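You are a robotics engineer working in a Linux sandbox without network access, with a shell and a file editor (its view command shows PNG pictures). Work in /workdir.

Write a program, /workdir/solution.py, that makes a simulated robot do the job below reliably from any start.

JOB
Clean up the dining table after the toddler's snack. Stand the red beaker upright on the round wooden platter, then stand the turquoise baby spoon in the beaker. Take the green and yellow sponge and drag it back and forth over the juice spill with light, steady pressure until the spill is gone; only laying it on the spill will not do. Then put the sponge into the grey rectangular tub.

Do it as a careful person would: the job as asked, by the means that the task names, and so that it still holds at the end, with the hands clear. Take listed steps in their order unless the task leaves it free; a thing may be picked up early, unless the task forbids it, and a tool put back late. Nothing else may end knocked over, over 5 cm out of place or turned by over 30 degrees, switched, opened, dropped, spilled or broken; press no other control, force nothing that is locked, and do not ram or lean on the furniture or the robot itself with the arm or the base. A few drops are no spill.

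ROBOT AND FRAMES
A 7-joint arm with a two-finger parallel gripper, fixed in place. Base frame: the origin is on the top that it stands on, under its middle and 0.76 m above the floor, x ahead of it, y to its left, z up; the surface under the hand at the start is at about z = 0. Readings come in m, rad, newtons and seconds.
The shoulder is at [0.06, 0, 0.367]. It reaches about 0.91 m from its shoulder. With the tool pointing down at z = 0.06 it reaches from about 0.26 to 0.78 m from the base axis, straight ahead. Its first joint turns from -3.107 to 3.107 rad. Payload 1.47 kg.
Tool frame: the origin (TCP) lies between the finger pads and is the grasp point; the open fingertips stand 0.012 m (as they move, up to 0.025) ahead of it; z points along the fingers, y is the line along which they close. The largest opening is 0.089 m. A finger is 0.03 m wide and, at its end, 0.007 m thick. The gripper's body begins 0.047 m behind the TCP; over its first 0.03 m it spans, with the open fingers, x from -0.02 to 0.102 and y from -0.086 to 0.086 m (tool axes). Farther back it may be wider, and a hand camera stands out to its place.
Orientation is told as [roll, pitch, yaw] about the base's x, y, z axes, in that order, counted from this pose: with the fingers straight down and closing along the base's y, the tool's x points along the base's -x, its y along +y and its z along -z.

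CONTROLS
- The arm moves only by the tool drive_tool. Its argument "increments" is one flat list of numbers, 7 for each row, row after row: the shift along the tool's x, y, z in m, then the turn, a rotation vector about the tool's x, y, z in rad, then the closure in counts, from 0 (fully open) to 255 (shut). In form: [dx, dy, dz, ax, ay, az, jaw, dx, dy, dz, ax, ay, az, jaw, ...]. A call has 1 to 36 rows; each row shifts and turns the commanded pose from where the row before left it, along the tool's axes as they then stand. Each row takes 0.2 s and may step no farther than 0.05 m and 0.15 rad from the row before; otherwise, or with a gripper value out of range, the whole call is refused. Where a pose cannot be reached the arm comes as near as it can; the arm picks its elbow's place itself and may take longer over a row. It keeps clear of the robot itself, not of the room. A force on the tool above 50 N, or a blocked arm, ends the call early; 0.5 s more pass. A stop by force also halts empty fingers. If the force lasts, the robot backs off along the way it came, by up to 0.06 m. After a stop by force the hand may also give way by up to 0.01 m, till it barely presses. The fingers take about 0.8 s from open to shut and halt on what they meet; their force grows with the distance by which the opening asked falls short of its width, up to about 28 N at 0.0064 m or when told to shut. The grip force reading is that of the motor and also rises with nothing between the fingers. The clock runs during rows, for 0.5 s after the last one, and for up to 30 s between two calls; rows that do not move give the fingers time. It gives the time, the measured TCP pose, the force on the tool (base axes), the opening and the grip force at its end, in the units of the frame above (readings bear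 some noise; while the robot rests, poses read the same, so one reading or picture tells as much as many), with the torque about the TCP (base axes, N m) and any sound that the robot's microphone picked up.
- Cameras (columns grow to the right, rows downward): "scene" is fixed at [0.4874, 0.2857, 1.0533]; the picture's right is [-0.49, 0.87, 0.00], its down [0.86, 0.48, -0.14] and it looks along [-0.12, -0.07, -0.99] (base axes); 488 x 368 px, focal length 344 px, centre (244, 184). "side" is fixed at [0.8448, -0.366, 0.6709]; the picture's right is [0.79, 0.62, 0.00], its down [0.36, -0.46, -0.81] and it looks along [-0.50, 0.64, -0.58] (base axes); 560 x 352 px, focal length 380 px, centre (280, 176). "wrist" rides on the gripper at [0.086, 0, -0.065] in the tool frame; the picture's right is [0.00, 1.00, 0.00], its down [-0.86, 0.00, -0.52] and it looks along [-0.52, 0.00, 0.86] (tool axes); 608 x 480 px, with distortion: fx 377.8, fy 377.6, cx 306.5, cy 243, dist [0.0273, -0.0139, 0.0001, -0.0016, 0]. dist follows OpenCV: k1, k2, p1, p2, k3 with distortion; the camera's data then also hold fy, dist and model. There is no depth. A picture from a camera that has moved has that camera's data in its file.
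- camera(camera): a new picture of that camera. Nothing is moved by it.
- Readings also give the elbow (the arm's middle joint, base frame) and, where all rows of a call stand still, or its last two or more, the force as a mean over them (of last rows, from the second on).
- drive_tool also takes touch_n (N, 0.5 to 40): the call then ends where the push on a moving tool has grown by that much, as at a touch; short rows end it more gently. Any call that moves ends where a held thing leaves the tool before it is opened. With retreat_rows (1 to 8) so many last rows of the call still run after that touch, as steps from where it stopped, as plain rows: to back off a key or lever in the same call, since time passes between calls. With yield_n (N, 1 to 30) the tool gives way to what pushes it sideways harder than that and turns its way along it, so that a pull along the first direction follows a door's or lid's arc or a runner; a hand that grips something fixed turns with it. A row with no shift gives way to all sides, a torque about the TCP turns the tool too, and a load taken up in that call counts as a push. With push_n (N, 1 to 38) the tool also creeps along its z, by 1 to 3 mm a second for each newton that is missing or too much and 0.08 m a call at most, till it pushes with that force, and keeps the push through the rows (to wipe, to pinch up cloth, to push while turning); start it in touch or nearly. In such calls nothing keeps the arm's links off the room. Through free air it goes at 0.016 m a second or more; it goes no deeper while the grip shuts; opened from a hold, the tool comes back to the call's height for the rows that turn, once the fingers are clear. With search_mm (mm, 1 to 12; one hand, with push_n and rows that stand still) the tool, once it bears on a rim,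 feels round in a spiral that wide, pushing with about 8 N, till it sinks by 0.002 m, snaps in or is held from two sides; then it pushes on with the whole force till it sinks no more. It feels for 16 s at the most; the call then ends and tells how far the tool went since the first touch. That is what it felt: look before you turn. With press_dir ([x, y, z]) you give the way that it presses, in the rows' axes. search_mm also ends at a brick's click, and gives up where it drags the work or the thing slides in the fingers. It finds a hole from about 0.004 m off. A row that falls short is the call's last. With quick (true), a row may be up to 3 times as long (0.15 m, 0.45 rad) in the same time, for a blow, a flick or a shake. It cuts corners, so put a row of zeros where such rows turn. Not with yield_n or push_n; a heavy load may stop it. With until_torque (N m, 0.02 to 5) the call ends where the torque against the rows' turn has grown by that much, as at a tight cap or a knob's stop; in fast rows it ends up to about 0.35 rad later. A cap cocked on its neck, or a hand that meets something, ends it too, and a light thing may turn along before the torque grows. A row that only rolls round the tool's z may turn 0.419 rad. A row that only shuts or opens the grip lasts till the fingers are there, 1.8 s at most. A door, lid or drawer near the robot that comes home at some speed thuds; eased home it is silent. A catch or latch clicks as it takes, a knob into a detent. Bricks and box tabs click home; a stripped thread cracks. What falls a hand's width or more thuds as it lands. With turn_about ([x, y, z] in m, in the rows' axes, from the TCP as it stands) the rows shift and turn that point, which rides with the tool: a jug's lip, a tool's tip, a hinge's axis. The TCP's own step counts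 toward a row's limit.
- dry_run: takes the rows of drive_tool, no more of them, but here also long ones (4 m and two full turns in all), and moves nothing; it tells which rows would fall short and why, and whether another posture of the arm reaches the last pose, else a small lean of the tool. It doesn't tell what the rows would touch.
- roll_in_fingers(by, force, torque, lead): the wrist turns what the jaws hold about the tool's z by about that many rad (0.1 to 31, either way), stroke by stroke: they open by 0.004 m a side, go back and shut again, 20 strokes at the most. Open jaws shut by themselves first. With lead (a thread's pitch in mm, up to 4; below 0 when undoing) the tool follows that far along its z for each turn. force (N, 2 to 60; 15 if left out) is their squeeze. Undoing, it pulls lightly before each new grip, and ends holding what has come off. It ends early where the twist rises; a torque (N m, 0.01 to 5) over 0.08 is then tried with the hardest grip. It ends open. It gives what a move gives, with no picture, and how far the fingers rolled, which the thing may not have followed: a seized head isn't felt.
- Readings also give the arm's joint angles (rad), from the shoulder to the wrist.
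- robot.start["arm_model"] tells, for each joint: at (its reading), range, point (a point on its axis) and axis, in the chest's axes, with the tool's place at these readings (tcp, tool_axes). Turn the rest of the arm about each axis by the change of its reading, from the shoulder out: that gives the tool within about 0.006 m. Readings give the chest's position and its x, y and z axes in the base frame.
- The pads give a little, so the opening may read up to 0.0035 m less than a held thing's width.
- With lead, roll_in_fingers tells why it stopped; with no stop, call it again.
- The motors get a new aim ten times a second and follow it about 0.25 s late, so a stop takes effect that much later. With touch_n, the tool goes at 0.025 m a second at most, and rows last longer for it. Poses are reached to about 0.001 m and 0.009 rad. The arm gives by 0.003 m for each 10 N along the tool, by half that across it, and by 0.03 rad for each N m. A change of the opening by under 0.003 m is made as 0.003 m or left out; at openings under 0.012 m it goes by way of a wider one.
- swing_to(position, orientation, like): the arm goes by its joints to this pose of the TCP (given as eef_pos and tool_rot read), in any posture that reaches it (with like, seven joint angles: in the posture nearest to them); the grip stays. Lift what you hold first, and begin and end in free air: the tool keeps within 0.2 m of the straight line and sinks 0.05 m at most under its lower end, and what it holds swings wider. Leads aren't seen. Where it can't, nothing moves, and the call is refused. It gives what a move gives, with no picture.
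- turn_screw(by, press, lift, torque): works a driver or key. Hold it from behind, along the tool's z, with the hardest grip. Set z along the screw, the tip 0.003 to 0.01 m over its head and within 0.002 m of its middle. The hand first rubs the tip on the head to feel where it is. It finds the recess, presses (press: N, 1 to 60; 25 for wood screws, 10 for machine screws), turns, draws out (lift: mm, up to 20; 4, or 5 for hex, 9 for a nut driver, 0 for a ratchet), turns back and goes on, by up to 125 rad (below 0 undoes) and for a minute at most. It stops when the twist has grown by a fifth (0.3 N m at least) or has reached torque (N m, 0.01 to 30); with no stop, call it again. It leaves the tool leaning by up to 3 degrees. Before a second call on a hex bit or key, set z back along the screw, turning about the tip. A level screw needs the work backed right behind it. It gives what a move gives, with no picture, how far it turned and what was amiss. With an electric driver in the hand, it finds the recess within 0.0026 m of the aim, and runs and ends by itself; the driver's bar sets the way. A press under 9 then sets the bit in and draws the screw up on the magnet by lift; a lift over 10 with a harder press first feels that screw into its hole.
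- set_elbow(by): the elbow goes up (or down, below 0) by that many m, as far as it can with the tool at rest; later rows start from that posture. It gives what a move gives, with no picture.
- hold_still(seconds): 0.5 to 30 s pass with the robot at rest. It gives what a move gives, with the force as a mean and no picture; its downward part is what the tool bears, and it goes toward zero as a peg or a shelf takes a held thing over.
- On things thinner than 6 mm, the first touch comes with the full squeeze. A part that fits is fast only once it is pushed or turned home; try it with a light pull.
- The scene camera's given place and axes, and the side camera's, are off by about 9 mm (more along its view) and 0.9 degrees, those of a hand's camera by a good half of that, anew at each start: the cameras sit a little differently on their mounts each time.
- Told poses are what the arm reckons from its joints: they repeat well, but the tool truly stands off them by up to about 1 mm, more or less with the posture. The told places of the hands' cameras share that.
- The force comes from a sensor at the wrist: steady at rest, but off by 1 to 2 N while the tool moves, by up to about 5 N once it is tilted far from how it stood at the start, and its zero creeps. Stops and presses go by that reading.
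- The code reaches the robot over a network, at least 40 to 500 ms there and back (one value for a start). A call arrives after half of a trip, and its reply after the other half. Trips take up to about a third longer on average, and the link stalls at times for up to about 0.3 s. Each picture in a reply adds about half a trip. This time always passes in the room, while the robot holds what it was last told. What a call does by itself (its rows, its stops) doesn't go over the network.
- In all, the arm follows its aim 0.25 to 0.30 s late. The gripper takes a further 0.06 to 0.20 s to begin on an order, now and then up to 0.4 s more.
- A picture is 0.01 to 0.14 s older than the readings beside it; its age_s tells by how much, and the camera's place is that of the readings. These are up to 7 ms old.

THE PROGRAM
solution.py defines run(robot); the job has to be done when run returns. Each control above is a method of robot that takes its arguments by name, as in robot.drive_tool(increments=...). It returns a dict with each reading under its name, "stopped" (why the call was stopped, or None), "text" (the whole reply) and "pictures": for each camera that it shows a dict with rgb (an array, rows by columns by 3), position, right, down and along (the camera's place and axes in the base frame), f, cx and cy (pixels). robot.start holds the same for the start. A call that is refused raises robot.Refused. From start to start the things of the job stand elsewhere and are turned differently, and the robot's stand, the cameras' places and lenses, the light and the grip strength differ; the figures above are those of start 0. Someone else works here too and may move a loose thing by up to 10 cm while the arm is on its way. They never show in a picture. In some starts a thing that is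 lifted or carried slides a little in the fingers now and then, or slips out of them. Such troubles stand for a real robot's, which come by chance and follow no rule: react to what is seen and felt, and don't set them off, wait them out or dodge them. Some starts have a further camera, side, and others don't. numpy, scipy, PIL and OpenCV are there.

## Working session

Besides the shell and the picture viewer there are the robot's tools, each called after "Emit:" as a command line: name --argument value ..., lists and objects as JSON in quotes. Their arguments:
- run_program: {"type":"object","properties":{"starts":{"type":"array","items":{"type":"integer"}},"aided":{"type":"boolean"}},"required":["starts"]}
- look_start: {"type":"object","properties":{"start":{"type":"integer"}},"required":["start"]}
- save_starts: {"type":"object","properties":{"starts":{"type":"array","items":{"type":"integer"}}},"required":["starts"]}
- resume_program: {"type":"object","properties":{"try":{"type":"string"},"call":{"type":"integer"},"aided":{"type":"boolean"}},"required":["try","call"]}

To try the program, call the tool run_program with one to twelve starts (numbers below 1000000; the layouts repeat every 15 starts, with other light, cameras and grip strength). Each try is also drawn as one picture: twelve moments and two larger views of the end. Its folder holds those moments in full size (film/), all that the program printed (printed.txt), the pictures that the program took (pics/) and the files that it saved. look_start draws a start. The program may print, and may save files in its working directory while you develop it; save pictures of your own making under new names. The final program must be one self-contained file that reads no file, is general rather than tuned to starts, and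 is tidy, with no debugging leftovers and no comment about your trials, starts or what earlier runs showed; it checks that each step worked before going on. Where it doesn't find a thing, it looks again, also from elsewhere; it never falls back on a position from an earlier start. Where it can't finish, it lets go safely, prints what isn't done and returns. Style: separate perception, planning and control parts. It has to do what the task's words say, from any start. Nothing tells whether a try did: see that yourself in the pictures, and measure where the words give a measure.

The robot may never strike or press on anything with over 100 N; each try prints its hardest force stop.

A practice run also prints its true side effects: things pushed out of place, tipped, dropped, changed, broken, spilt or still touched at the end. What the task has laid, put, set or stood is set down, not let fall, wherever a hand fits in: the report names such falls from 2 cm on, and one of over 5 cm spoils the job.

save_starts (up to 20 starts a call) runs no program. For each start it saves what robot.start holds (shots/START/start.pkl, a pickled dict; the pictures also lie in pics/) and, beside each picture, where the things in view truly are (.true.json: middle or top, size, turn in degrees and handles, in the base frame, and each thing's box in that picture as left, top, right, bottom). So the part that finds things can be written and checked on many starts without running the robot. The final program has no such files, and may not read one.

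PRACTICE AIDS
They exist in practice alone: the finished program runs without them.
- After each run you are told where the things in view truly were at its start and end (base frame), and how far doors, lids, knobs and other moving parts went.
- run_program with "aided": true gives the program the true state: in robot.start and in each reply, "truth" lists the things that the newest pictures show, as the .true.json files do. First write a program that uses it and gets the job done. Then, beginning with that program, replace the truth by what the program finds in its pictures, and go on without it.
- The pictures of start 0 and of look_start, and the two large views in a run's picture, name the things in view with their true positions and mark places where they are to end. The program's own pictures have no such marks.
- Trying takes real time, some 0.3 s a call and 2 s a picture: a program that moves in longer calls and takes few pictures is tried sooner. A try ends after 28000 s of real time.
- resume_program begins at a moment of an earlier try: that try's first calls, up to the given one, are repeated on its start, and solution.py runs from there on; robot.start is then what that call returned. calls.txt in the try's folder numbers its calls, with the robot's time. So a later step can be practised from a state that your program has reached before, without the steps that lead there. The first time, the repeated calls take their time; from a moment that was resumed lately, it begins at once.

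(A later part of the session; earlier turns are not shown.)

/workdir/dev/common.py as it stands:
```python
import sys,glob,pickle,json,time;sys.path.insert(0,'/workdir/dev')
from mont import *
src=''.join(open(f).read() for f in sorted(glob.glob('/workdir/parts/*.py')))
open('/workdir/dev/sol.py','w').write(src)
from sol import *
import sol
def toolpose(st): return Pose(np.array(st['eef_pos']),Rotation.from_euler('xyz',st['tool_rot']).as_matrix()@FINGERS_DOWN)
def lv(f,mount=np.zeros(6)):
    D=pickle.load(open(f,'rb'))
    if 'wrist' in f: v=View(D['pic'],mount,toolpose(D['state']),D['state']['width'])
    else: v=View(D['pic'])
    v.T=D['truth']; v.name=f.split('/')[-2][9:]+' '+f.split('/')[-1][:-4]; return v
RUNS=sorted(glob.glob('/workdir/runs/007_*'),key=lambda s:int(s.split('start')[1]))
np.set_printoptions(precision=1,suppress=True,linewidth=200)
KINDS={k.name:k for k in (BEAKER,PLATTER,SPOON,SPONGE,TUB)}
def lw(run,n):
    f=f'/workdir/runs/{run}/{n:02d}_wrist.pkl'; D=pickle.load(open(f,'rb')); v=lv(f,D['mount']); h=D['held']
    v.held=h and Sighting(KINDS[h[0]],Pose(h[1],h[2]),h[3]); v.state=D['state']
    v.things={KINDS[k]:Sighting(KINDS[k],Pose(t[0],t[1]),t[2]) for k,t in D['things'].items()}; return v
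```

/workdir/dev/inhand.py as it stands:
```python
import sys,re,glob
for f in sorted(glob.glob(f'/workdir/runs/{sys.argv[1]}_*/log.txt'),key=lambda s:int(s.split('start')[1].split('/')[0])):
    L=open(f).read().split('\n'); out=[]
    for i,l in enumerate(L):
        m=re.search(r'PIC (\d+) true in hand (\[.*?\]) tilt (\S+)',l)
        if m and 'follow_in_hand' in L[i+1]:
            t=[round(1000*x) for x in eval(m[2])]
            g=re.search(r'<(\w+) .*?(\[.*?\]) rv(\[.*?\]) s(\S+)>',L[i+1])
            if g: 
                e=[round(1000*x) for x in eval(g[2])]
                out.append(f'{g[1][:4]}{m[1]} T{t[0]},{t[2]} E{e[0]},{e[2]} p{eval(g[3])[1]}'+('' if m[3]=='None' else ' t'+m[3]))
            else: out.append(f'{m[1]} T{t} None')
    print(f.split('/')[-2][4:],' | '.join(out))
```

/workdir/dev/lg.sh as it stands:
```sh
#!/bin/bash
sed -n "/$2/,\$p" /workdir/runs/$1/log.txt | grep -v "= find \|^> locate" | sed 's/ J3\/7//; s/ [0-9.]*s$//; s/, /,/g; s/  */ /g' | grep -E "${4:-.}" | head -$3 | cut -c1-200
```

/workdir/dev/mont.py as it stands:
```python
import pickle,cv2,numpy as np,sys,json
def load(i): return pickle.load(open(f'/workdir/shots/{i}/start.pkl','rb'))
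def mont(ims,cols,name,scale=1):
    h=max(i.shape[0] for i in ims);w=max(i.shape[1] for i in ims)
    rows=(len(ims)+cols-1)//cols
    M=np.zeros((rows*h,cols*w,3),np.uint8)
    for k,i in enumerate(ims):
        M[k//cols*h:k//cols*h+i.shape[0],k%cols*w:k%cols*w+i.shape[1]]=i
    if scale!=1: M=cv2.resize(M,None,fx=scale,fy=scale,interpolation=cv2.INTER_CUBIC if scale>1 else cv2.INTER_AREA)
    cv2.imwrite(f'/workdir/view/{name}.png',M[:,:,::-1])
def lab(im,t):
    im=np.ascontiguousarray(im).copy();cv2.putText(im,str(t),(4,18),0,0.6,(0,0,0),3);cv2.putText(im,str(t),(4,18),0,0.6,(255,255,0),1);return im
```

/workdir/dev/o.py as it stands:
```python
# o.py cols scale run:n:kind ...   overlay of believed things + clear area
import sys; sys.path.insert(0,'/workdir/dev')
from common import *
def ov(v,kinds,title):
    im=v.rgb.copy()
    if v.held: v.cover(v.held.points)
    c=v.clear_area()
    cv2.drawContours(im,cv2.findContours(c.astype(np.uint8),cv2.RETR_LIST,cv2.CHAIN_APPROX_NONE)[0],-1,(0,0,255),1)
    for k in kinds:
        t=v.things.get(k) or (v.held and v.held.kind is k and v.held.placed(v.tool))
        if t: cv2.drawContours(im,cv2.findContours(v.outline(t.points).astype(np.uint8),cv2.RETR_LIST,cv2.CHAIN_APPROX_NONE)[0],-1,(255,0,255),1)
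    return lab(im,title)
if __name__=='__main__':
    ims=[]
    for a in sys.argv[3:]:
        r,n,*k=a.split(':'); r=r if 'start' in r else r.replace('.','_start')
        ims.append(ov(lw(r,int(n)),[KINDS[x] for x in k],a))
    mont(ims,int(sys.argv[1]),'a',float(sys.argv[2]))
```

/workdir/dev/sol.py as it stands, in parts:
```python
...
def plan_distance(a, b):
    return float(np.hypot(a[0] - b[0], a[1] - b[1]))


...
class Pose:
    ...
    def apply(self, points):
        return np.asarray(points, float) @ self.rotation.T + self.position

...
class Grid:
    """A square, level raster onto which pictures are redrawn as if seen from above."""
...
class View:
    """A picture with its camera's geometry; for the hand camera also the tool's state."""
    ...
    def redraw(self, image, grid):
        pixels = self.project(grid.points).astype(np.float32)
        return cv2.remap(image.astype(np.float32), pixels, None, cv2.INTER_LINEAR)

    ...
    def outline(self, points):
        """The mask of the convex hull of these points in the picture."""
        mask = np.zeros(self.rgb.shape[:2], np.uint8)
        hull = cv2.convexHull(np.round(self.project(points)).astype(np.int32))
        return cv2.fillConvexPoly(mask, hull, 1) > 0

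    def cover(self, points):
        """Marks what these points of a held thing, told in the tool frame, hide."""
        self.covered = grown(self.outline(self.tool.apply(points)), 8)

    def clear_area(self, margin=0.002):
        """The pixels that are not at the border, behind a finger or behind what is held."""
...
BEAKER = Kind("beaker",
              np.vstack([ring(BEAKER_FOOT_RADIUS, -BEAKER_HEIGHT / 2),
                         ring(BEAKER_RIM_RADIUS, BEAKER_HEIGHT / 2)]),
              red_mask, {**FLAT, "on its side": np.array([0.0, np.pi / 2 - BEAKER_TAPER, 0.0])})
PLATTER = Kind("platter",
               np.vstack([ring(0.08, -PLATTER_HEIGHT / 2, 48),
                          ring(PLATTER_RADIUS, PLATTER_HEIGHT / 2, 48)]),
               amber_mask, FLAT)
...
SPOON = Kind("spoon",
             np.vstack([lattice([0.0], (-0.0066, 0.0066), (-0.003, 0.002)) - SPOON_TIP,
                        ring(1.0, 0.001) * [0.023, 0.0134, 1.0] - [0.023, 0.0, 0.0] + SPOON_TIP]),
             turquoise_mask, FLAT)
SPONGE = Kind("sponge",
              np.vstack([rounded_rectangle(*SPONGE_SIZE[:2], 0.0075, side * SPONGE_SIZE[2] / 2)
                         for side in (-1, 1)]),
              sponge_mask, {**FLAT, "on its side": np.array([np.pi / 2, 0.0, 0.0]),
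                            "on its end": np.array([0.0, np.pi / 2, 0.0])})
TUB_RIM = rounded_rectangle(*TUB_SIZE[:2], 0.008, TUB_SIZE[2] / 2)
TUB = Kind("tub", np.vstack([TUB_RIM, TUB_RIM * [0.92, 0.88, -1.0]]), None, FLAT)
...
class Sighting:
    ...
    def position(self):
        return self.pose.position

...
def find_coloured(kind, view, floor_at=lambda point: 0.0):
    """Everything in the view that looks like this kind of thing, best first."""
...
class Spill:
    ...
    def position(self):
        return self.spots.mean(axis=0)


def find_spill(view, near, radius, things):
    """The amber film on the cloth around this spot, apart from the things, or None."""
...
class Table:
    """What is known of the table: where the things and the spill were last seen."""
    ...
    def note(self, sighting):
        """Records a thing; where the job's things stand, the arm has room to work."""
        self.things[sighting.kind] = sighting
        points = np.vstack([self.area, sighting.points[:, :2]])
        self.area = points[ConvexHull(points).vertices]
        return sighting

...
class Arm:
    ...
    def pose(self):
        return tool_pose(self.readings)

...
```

```bash
cd /workdir && grep -B14 -A12 -m1 "slipped" runs/013_start12/log.txt | grep -v "= find \|^> locate" | sed 's/ J3\/7//; s/ [0-9.]*s$//; s/, /,/g; s/  */ /g' | cut -c1-170; echo; ./dev/lg.sh 013_start7 '> pick beaker' 26; ls runs/013_start7 | grep -v pkl; cat runs/013_start12/printed.txt | head
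```

```text
 = start_best <plan c0.03 [0.412,0.396,0.029] tw1.39 lean[0.61,-0.11]>
 51 PIC 16
 = follow <spoon flat [0.3802,0.4367,0.003] rv[0,0,128] s0.96>
 52 drive 8 touch_n=3.0 t 72.9 [0.4117,0.3973,0.0379] F [-1.0,-0.6,0.0] w 0.0345 0.1 -0.2 -2.5 
 53 PIC 17
 = follow <spoon flat [0.3796,0.4365,0.003] rv[0,0,128] s0.97>
 54 drive 11 touch_n=2.0 t 75 [0.4112,0.3971,0.0292] F [-1.0,-0.7,0.5] w 0.0345 0.4 -0.2 -2.5 stopped in row 7: TOUCH
 55 drive 1 t 75.8 [0.4112,0.3971,0.0292] F [-1.0,-0.7,0.3] w 0.0345 0.2 -0.2 -2.5 
 56 drive 2 t 77.1 [0.4113,0.3973,0.0304] F [-0.8,-0.4,0.2] w 0.0119 28.1 -0.2 -2.5 
 = squared_up <spoon flat [0.0253,-0.0,0.0515] rv[-180,-35,0] s0.97>
 57 PIC 18
 = follow_in_hand <spoon flat [0.0253,0.0,0.0515] rv[-180,-35,0] s0.93>
 58 drive 5 t 79 [0.4114,0.3967,0.0738] F [-1.0,-0.6,0.0] w 0 22.3 -0.2 -2.4 stopped in row 5: the held thing left the tool
 59 hold_ 0 t 80.6 [0.4114,0.3967,0.0736] F [-1.0,-0.6,-0.1] w 0 22.7 -0.2 -2.4 
! pick the spoon slipped out of the fingers
! stand_spoon_in_beaker the spoon slipped out of the fingers
> stand_spoon_in_beaker
> pick spoon
 61 drive 8 t 82.8 [0.4449,0.392,0.1906] F [-0.8,-0.2,0.0] w 0 23.3 -0.4 -1.9 
 = start_best <plan c0.01 [0.445,0.392,0.19] tw1.29 lean[0.38,-0.11]>
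 62 drive 2 t 84.6 [0.4449,0.392,0.1904] F [-0.7,-0.2,0.0] w 0.0887 0 -0.4 -1.9 
 63 PIC 19
 = locate <spoon flat [0.3832,0.4302,0.003] rv[0,0,127] s0.94>
 64 drive 2 t 86.3 [0.4449,0.3919,0.1903] F [-0.7,-0.2,0.0] w 0.0345 0.1 -0.4 -1.9 
 66 drive 6 t 88.2 [0.4148,0.39,0.075] F [-1.0,-0.7,0.0] w 0.0345 0 -0.2 -2.4 

> pick beaker
 22 drive 14 t 33.8 [0.4242,-0.3638,0.2276] F [0.8,0.6,-0.3] w 0.0888 0.1 -0.3 -0.9 
 = start_best <plan c0.02 [0.424,-0.364,0.229] tw0.44 lean[0.17,-0.36]>
 23 PIC 7
 = locate <beaker flat [0.4684,-0.3868,0.0425] rv[0,0,60] s0.99>
 25 drive 19 t 38.5 [0.4674,-0.3869,0.1198] F [0.5,0.1,0.1] w 0.0888 0.1 -0.6 1.2 
 = start_best <plan c0.08 [0.468,-0.387,0.069] tw-1.60 lean[0.0,0.0]>
 26 PIC 8
 = follow <beaker flat [0.4678,-0.3861,0.0425] rv[0,0,60] s0.98>
 27 drive 11 touch_n=3.0 t 41.5 [0.4683,-0.3857,0.0685] F [-0.6,0.0,-0.2] w 0.0888 0 -0.6 1.2 
 28 PIC 9
 = follow <beaker flat [0.4635,-0.3889,0.0425] rv[0,0,59] s0.93>
 29 drive 2 t 43.8 [0.4686,-0.3853,0.0685] F [-0.5,0.3,0.4] w 0.0648 15.9 -0.6 1.2 
 = squared_up <beaker flat [0.0063,0.0,0.026] rv[-180,0,166] s0.93>
 30 PIC 10
 = follow_in_hand <beaker flat [0.0063,0.0,0.026] rv[-180,0,166] s0.97>
 31 drive 5 t 45.5 [0.468,-0.3859,0.1193] F [0.0,0.0,-0.3] w 0.0636 14 -0.6 1.2 
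 33 drive 23 t 50.8 [0.0769,-0.4256,0.1138] F [-0.1,0.1,-0.7] w 0.0636 16.1 -0.9 1.1 
 = start_best <plan c0.00 [0.077,-0.426,0.074] tw-1.59 lean[0.01,-0.0]>
 34 PIC 11 true in hand [0.002,-0.0003,0.0188] tilt 1
 = follow_in_hand <beaker flat [0.0064,-0.0,0.0235] rv[177,13,166] s0.96>
 36 drive 5 t 52.6 [0.0816,-0.426,0.11] F [0.2,-0.2,-0.7] w 0.0636 16.4 -1.0 1.3 
 = start_best <plan c0.01 [0.082,-0.426,0.07] tw-1.60 lean[-0.23,0.0]>
 37 PIC 12 true in hand [0.0016,-0.0008,0.0178] tilt 13
 = follow_in_hand <beaker flat [0.0064,-0.0,0.0223] rv[177,12,166] s0.97>
 = follow <platter flat [0.0721,-0.4268,0.01] rv[0,0,115] s0.99>
calls.txt
film
film.png
log.txt
pics
printed.txt
solution.py
stand spoon in beaker: the spoon slipped out of the fingers
The job is done.
```

```bash
cd /workdir && ./dev/lg.sh 013_start11 '> pick sponge' 42 'start_best|PIC|left_of|locate|squared|push'; python dev/o.py 3 0.8 013.11:29:sponge 013.11:31:sponge 013.11:33:sponge 013.11:34:sponge 013.11:35:sponge 013.10:31:sponge
```

```text
 = start_best <plan c0.06 [0.115,-0.226,0.203] tw2.20 lean[0.32,0.24]>
 95 PIC 29
 = locate <sponge flat [0.1428,-0.1758,0.016] rv[0,0,177] s0.98>
 = start_best <plan c0.61 [0.174,-0.178,0.031] tw-2.24 lean[-0.2,0.16]>
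 99 PIC 30
 101 PIC 31
 = squared_up <sponge flat [0.0271,0.0,0.0226] rv[180,-14,0] s0.97>
 103 PIC 32
 = start_best <plan c0.18 [0.332,-0.37,0.031] tw-0.90 lean[-0.19,-0.15]>
 107 PIC 33 true in hand [0.0272,0.0002,0.0266] tilt None
 110 drive 36 push_n=4.0 t 175.1 [0.3507,-0.3779,0.0305] F [-0.1,-2.4,3.5] w 0.0485 6 -0.1 1.7 
 111 drive 19 push_n=4.0 t 179.8 [0.3703,-0.383,0.0304] F [-0.3,-2.2,3.4] w 0.0485 5.7 -0.1 1.6 
 = start_best <plan c0.97 [0.298,-0.29,0.187] tw-1.29 lean[-0.38,-0.11]>
 115 PIC 34 true in hand [0.0274,0.0009,0.0272] tilt None
 = left_of_spill None
 = start_best <plan c0.82 [0.249,-0.313,0.273] tw-1.15 lean[-0.18,-0.08]>
 118 PIC 35 true in hand [0.0278,-0.0003,0.0271] tilt None
 = left_of_spill None
 = start_best <plan c0.15 [0.332,-0.369,0.032] tw-0.90 lean[-0.25,-0.2]>
 121 PIC 36 true in hand [0.0276,0.0001,0.0274] tilt None
 124 drive 36 push_n=4.0 t 202.9 [0.3506,-0.3763,0.0294] F [-0.2,-2.4,3.8] w 0.0485 5.7 -0.4 1.7 
 125 drive 19 push_n=4.0 t 207.4 [0.3703,-0.3813,0.0292] F [-0.3,-2.4,3.5] w 0.0485 5.2 -0.3 1.6 
 = start_best <plan c0.87 [0.276,-0.321,0.199] tw-1.20 lean[-0.19,-0.07]>
 129 PIC 37 true in hand [0.0278,0.0001,0.0267] tilt None
 = left_of_spill None
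 = start_best <plan c0.69 [0.249,-0.313,0.273] tw-1.15 lean[-0.18,-0.08]>
 132 PIC 38 true in hand [0.0278,0.0001,0.0274] tilt None
 = left_of_spill None
 = start_best <plan c0.14 [0.332,-0.369,0.033] tw-0.90 lean[-0.26,-0.21]>
 135 PIC 39 true in hand [0.0273,0.0006,0.0272] tilt None
 138 drive 36 push_n=4.0 t 230.8 [0.3507,-0.377,0.0285] F [-0.2,-2.2,3.8] w 0.0485 5.4 -0.4 1.6 
 139 drive 19 push_n=4.0 t 235.3 [0.3701,-0.3824,0.0287] F [-0.3,-2.2,3.5] w 0.0485 4.9 -0.4 1.6 
 = start_best <plan c0.85 [0.276,-0.321,0.199] tw-1.20 lean[-0.19,-0.07]>
 143 PIC 40 true in hand [0.0279,0.0002,0.0275] tilt None
 = left_of_spill None
 = start_best <plan c0.69 [0.249,-0.313,0.273] tw-1.15 lean[-0.18,-0.08]>
 146 PIC 41 true in hand [0.0285,-0.0,0.0269] tilt None
 = left_of_spill None
 = start_best <plan c0.14 [0.332,-0.369,0.032] tw-0.90 lean[-0.26,-0.21]>
 149 PIC 42 true in hand [0.0263,-0.0001,0.0274] tilt None
 152 drive 36 push_n=4.0 t 258.9 [0.3509,-0.3767,0.0286] F [-0.6,-2.3,3.5] w 0.0485 5.5 -0.4 1.6 
 153 drive 19 push_n=4.0 t 263.4 [0.3701,-0.3821,0.0286] F [-0.6,-2.4,3.8] w 0.0485 5.3 -0.4 1.5 
```

View /workdir/view/a.png

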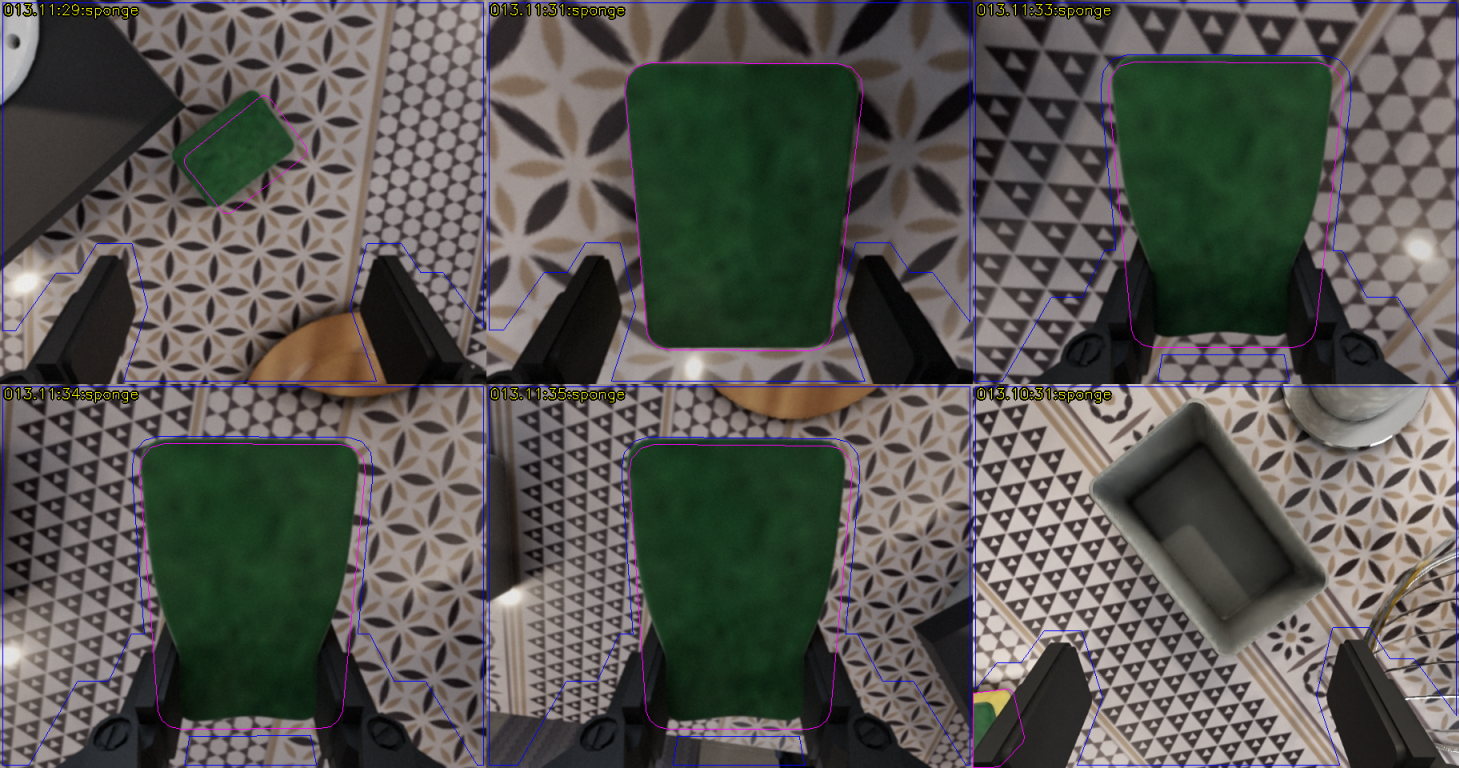

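```bash
cd /workdir
python - <<'E'
import sys; sys.path.insert(0,'dev')
from common import *
np.set_printoptions(precision=3)
def white(v):
    rgb = cv2.GaussianBlur(v.rgb.astype(np.float32), (0, 0), 0.7)
    pale = rgb[rgb.min(axis=2) >= 0.72 * rgb.max(axis=2)]
    shade = pale.sum(axis=1); low, high = np.percentile(shade, [70, 90])
    return np.median(pale[(shade >= low) & (shade <= high)], axis=0)
for r in ('013_start0','013_start6','013_start5'):
    o=[]
    for n in range(1,45):
        try: v=lw(r,n)
        except: break
        w=white(v); o.append('%d:%d/%.2f/%.2f'%(n,w[1],np.log(w[0]/w[1]),np.log(w[1]/w[2])))
    print(r,' '.join(o))
E
```

```text
013_start0 1:160/0.05/-0.01 2:152/0.05/-0.01 3:155/0.05/-0.01 4:153/0.05/-0.01 5:154/0.05/-0.01 6:167/0.05/-0.00 7:157/0.06/-0.01 8:160/0.06/-0.01 9:154/0.06/-0.02 10:153/0.06/-0.02 11:164/0.06/0.00 12:168/0.06/0.00 13:157/0.07/0.01 14:162/0.05/-0.01 15:146/0.06/-0.01 16:177/0.05/-0.00 17:167/0.05/-0.00 18:178/0.05/-0.00 19:159/0.07/0.01 20:152/0.07/0.03 21:164/0.07/0.02 22:171/0.05/-0.00 23:162/0.06/-0.01 24:171/0.05/-0.02 25:163/0.05/-0.00 26:148/0.06/0.00 27:155/0.06/-0.00 28:158/0.06/-0.00 29:136/0.06/-0.01 30:154/0.05/-0.01 31:172/0.05/-0.01 32:160/0.06/-0.01 33:154/0.05/-0.01 34:153/0.05/-0.01 35:155/0.05/-0.01 36:154/0.05/-0.01 37:146/0.06/-0.01 38:139/0.06/-0.01 39:161/0.05/-0.01 40:151/0.05/-0.01 41:156/0.06/-0.00 42:153/0.05/-0.00 43:148/0.06/-0.01 44:112/0.07/0.03
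013_start6 1:158/0.08/0.04 2:169/0.07/0.04 3:174/0.08/0.04 4:164/0.08/0.04 5:161/0.08/0.04 6:161/0.08/0.05 7:150/0.08/0.04 8:165/0.08/0.04 9:161/0.08/0.03 10:166/0.08/0.03 11:153/0.09/0.07 12:149/0.08/0.06 13:149/0.10/0.08 14:175/0.08/0.05 15:169/0.07/0.04 16:149/0.07/0.03 17:149/0.07/0.04 18:158/0.07/0.04 19:169/0.08/0.06 20:176/0.09/0.07 21:165/0.09/0.06 22:168/0.08/0.05 23:146/0.08/0.04 24:157/0.07/0.03 25:175/0.08/0.05 26:170/0.09/0.06 27:49/0.09/0.09 28:168/0.08/0.05 29:158/0.09/0.06 30:58/0.09/0.09 31:169/0.08/0.05 32:151/0.09/0.06 33:61/0.09/0.09 34:168/0.08/0.05 35:168/0.09/0.06 36:58/0.09/0.09
013_start5 1:168/0.07/0.01 2:171/0.06/0.01 3:172/0.06/0.01 4:179/0.06/0.01 5:170/0.06/0.01 6:173/0.06/0.01 7:162/0.07/0.01 8:165/0.06/0.00 9:179/0.06/0.00 10:171/0.06/0.00 11:164/0.06/0.02 12:168/0.06/0.02 13:155/0.07/0.03 14:175/0.06/0.01 15:162/0.06/0.01 16:169/0.06/0.01 17:168/0.06/0.01 18:174/0.06/0.01 19:169/0.07/0.03 20:167/0.07/0.04 21:173/0.07/0.04 22:161/0.06/0.01 23:157/0.07/0.01 24:179/0.06/0.00 25:171/0.06/0.02 26:169/0.07/0.02 27:145/0.07/0.02 28:153/0.07/0.02 29:149/0.06/0.01 30:135/0.06/0.01 31:154/0.06/0.01 32:171/0.06/0.01 33:166/0.06/0.01 34:163/0.06/0.01 35:168/0.06/0.01 36:169/0.06/0.01 37:158/0.07/0.01 38:145/0.07/0.04 39:161/0.07/0.01 40:172/0.06/0.01 41:178/0.06/0.01 42:165/0.06/0.02 43:168/0.06/0.01 44:157/0.07/0.01
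```

```bash
cd /workdir && cat > /tmp/t1.py <<'E'
import sys; sys.path.insert(0,'dev')
from common import *
import re
np.set_printoptions(precision=2)
def busy(v):
    sh=cv2.GaussianBlur(np.log(v.grey+10),(0,0),1.2)
    edge=np.hypot(*np.gradient(sh))>0.07
    return cv2.blur(edge.astype(np.float32),(41,41))
for r in sorted(glob.glob('runs/01[23]_*')):
    r=r.split('/')[-1]
    for n in range(30,60):
        try: v=lw(r,n)
        except: break
        if not(v.held and v.held.kind is SPONGE and plan_distance(v.tool.position,v.things[TUB].position)<0.06): continue
        v.cover(v.held.points); c=v.clear_area(); tub=v.things[TUB]
        sh=cv2.GaussianBlur(np.log(v.grey+10),(0,0),1.2)
        edge=np.hypot(*np.gradient(sh))>0.06
        o=[]
        for d in ([0,0],[0,.01],[0,.02],[0,-.04],[.03,0],[.06,0],[-.03,0],[-.06,0],[0,.1]):
            m=v.outline(tub.pose.apply(TUB_RIM*[0.9,0.86,1]+[*d,0]))&c
            o.append('%.2f'%edge[m].mean() if m.sum() else '--')
            if d==[0,0]: o.append('(%d)'%m.sum())
        print(r,n,'z%.2f'%v.tool.position[2],*o)
E
python /tmp/t1.py
```

```text
012_start4 52 z0.21 0.04 (25129) 0.15 0.20 0.20 0.04 0.04 0.04 0.03 0.54
012_start4 53 z0.21 0.04 (26460) 0.15 0.20 0.20 0.04 0.04 0.04 0.03 0.55
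012_start4 54 z0.12 0.06 (48509) 0.11 0.21 0.16 0.06 0.06 0.16 0.37 0.51
013_start0 37 z0.19 0.08 (13908) 0.12 0.20 0.30 0.08 0.08 -- -- 0.53
013_start0 43 z0.20 0.11 (18836) 0.15 0.22 0.30 0.13 0.13 0.20 -- 0.56
013_start0 44 z0.10 0.03 (99629) 0.05 0.11 0.12 0.03 0.03 0.03 0.00 0.54
013_start10 36 z0.20 0.13 (19917) 0.18 0.26 0.28 0.15 0.15 0.13 0.00 0.57
013_start10 37 z0.11 0.05 (81781) 0.09 0.13 0.19 0.06 0.06 0.07 0.08 0.49
013_start10 43 z0.21 0.12 (19489) 0.18 0.26 0.28 0.14 0.14 0.13 0.00 0.57
013_start10 44 z0.11 0.05 (82135) 0.09 0.14 0.19 0.06 0.06 0.07 0.08 0.49
013_start12 41 z0.20 0.11 (20018) 0.14 0.20 0.29 0.18 0.18 0.10 -- 0.55
013_start12 42 z0.10 0.07 (86046) 0.09 0.14 0.18 0.09 0.09 0.07 0.02 0.56
013_start2 37 z0.20 0.16 (17240) 0.18 0.28 0.27 0.24 0.24 0.32 0.52 0.57
013_start2 38 z0.21 0.15 (15870) 0.19 0.28 0.28 0.25 0.25 0.31 0.53 0.58
013_start2 39 z0.12 0.15 (39676) 0.21 0.28 0.22 0.17 0.17 0.20 0.19 0.49
013_start5 37 z0.20 0.10 (18674) 0.14 0.21 0.29 0.17 0.17 0.07 -- 0.56
013_start5 38 z0.10 0.05 (77696) 0.11 0.17 0.19 0.10 0.10 0.06 0.02 0.55
013_start5 44 z0.20 0.10 (19645) 0.14 0.20 0.29 0.17 0.17 0.09 -- 0.56
013_start5 45 z0.10 0.05 (72574) 0.10 0.16 0.20 0.10 0.10 0.05 0.02 0.55
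013_start7 37 z0.19 0.33 (11475) 0.30 0.38 0.30 0.28 0.28 0.47 0.48 0.55
013_start7 38 z0.12 0.14 (38745) 0.19 0.28 0.23 0.13 0.13 0.22 0.17 0.47
013_start9 36 z0.20 0.10 (18860) 0.13 0.20 0.28 0.18 0.18 0.11 -- 0.57
013_start9 37 z0.10 0.03 (84060) 0.06 0.11 0.18 0.06 0.06 0.03 0.00 0.54
```

```bash
cd /workdir && cat > /tmp/t2.py <<'E'
import sys; sys.path.insert(0,'dev')
from common import *
ims=[]
for i in range(30):
    S=load(i); v=View(S['pictures']['scene'])
    T=json.load(open(glob.glob(f'shots/{i}/pics/*scene.true.json')[0])); T=T['things'] if isinstance(T,dict) else T
    if i==0: print([t['name'] for t in T])
    things=[s for k in (PLATTER,BEAKER,SPOON,SPONGE) for s in find_coloured(k,v)[:1]]
    tb=Table(); [tb.note(t) for t in things]
    sp=find_spill(v,tb.middle,0.45,things)
    g=Grid(sp.position,0.09,0.001)
    ims.append(lab(v.redraw(v.rgb,g).astype(np.uint8),i))
mont(ims,8,'a',1)
E
python /tmp/t2.py; grep -h "left_of_spill\|find_spill" runs/013_start{0,2,5,7,9,10,12}/log.txt | cut -c1-70 | tr '\n' ' '
```

```text
['red beaker', 'wooden platter', 'baby spoon', 'sponge', 'sink caddy']
 = find_spill None 0.1s  = find_spill <spill [0.441, 0.368, 0.0] n726> 0.1s  = find_spill <spill [0.447, 0.359, 0.0] n899> 0.1s  = left_of_spill n0 0.0s  = find_spill <spill [0.606, 0.237, 0.0] n801> 0.1s  = find_spill <spill [0.605, 0.234, 0.0] n874> 0.1s  = left_of_spill n0 0.0s  = find_spill <spill [0.382, 0.411, 0.0] n794> 0.1s  = find_spill <spill [0.377, 0.415, 0.0] n908> 0.1s  = left_of_spill n0 0.0s  = find_spill None 0.1s  = find_spill <spill [0.341, -0.548, 0.0] n686> 0.1s  = find_spill <spill [0.334, -0.551, 0.0] n900> 0.1s  = left_of_spill n0 0.0s  = find_spill None 0.1s  = find_spill <spill [0.562, -0.015, 0.0] n818> 0.1s  = find_spill <spill [0.558, -0.028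, 0.0] n916> 0.1s  = left_of_spill n0 0.0s  = find_spill None 0.1s  = find_spill <spill [0.422, 0.401, 0.0] n460> 0.1s  = find_spill <spill [0.408, 0.407, 0.0] n920> 0.1s  = left_of_spill n0 0.0s  = find_spill <spill [0.464, 0.333, 0.0] n650> 0.1s  = find_spill <spill [0.468, 0.325, 0.0] n924> 0.1s  = left_of_spill n0 0.0s 
```

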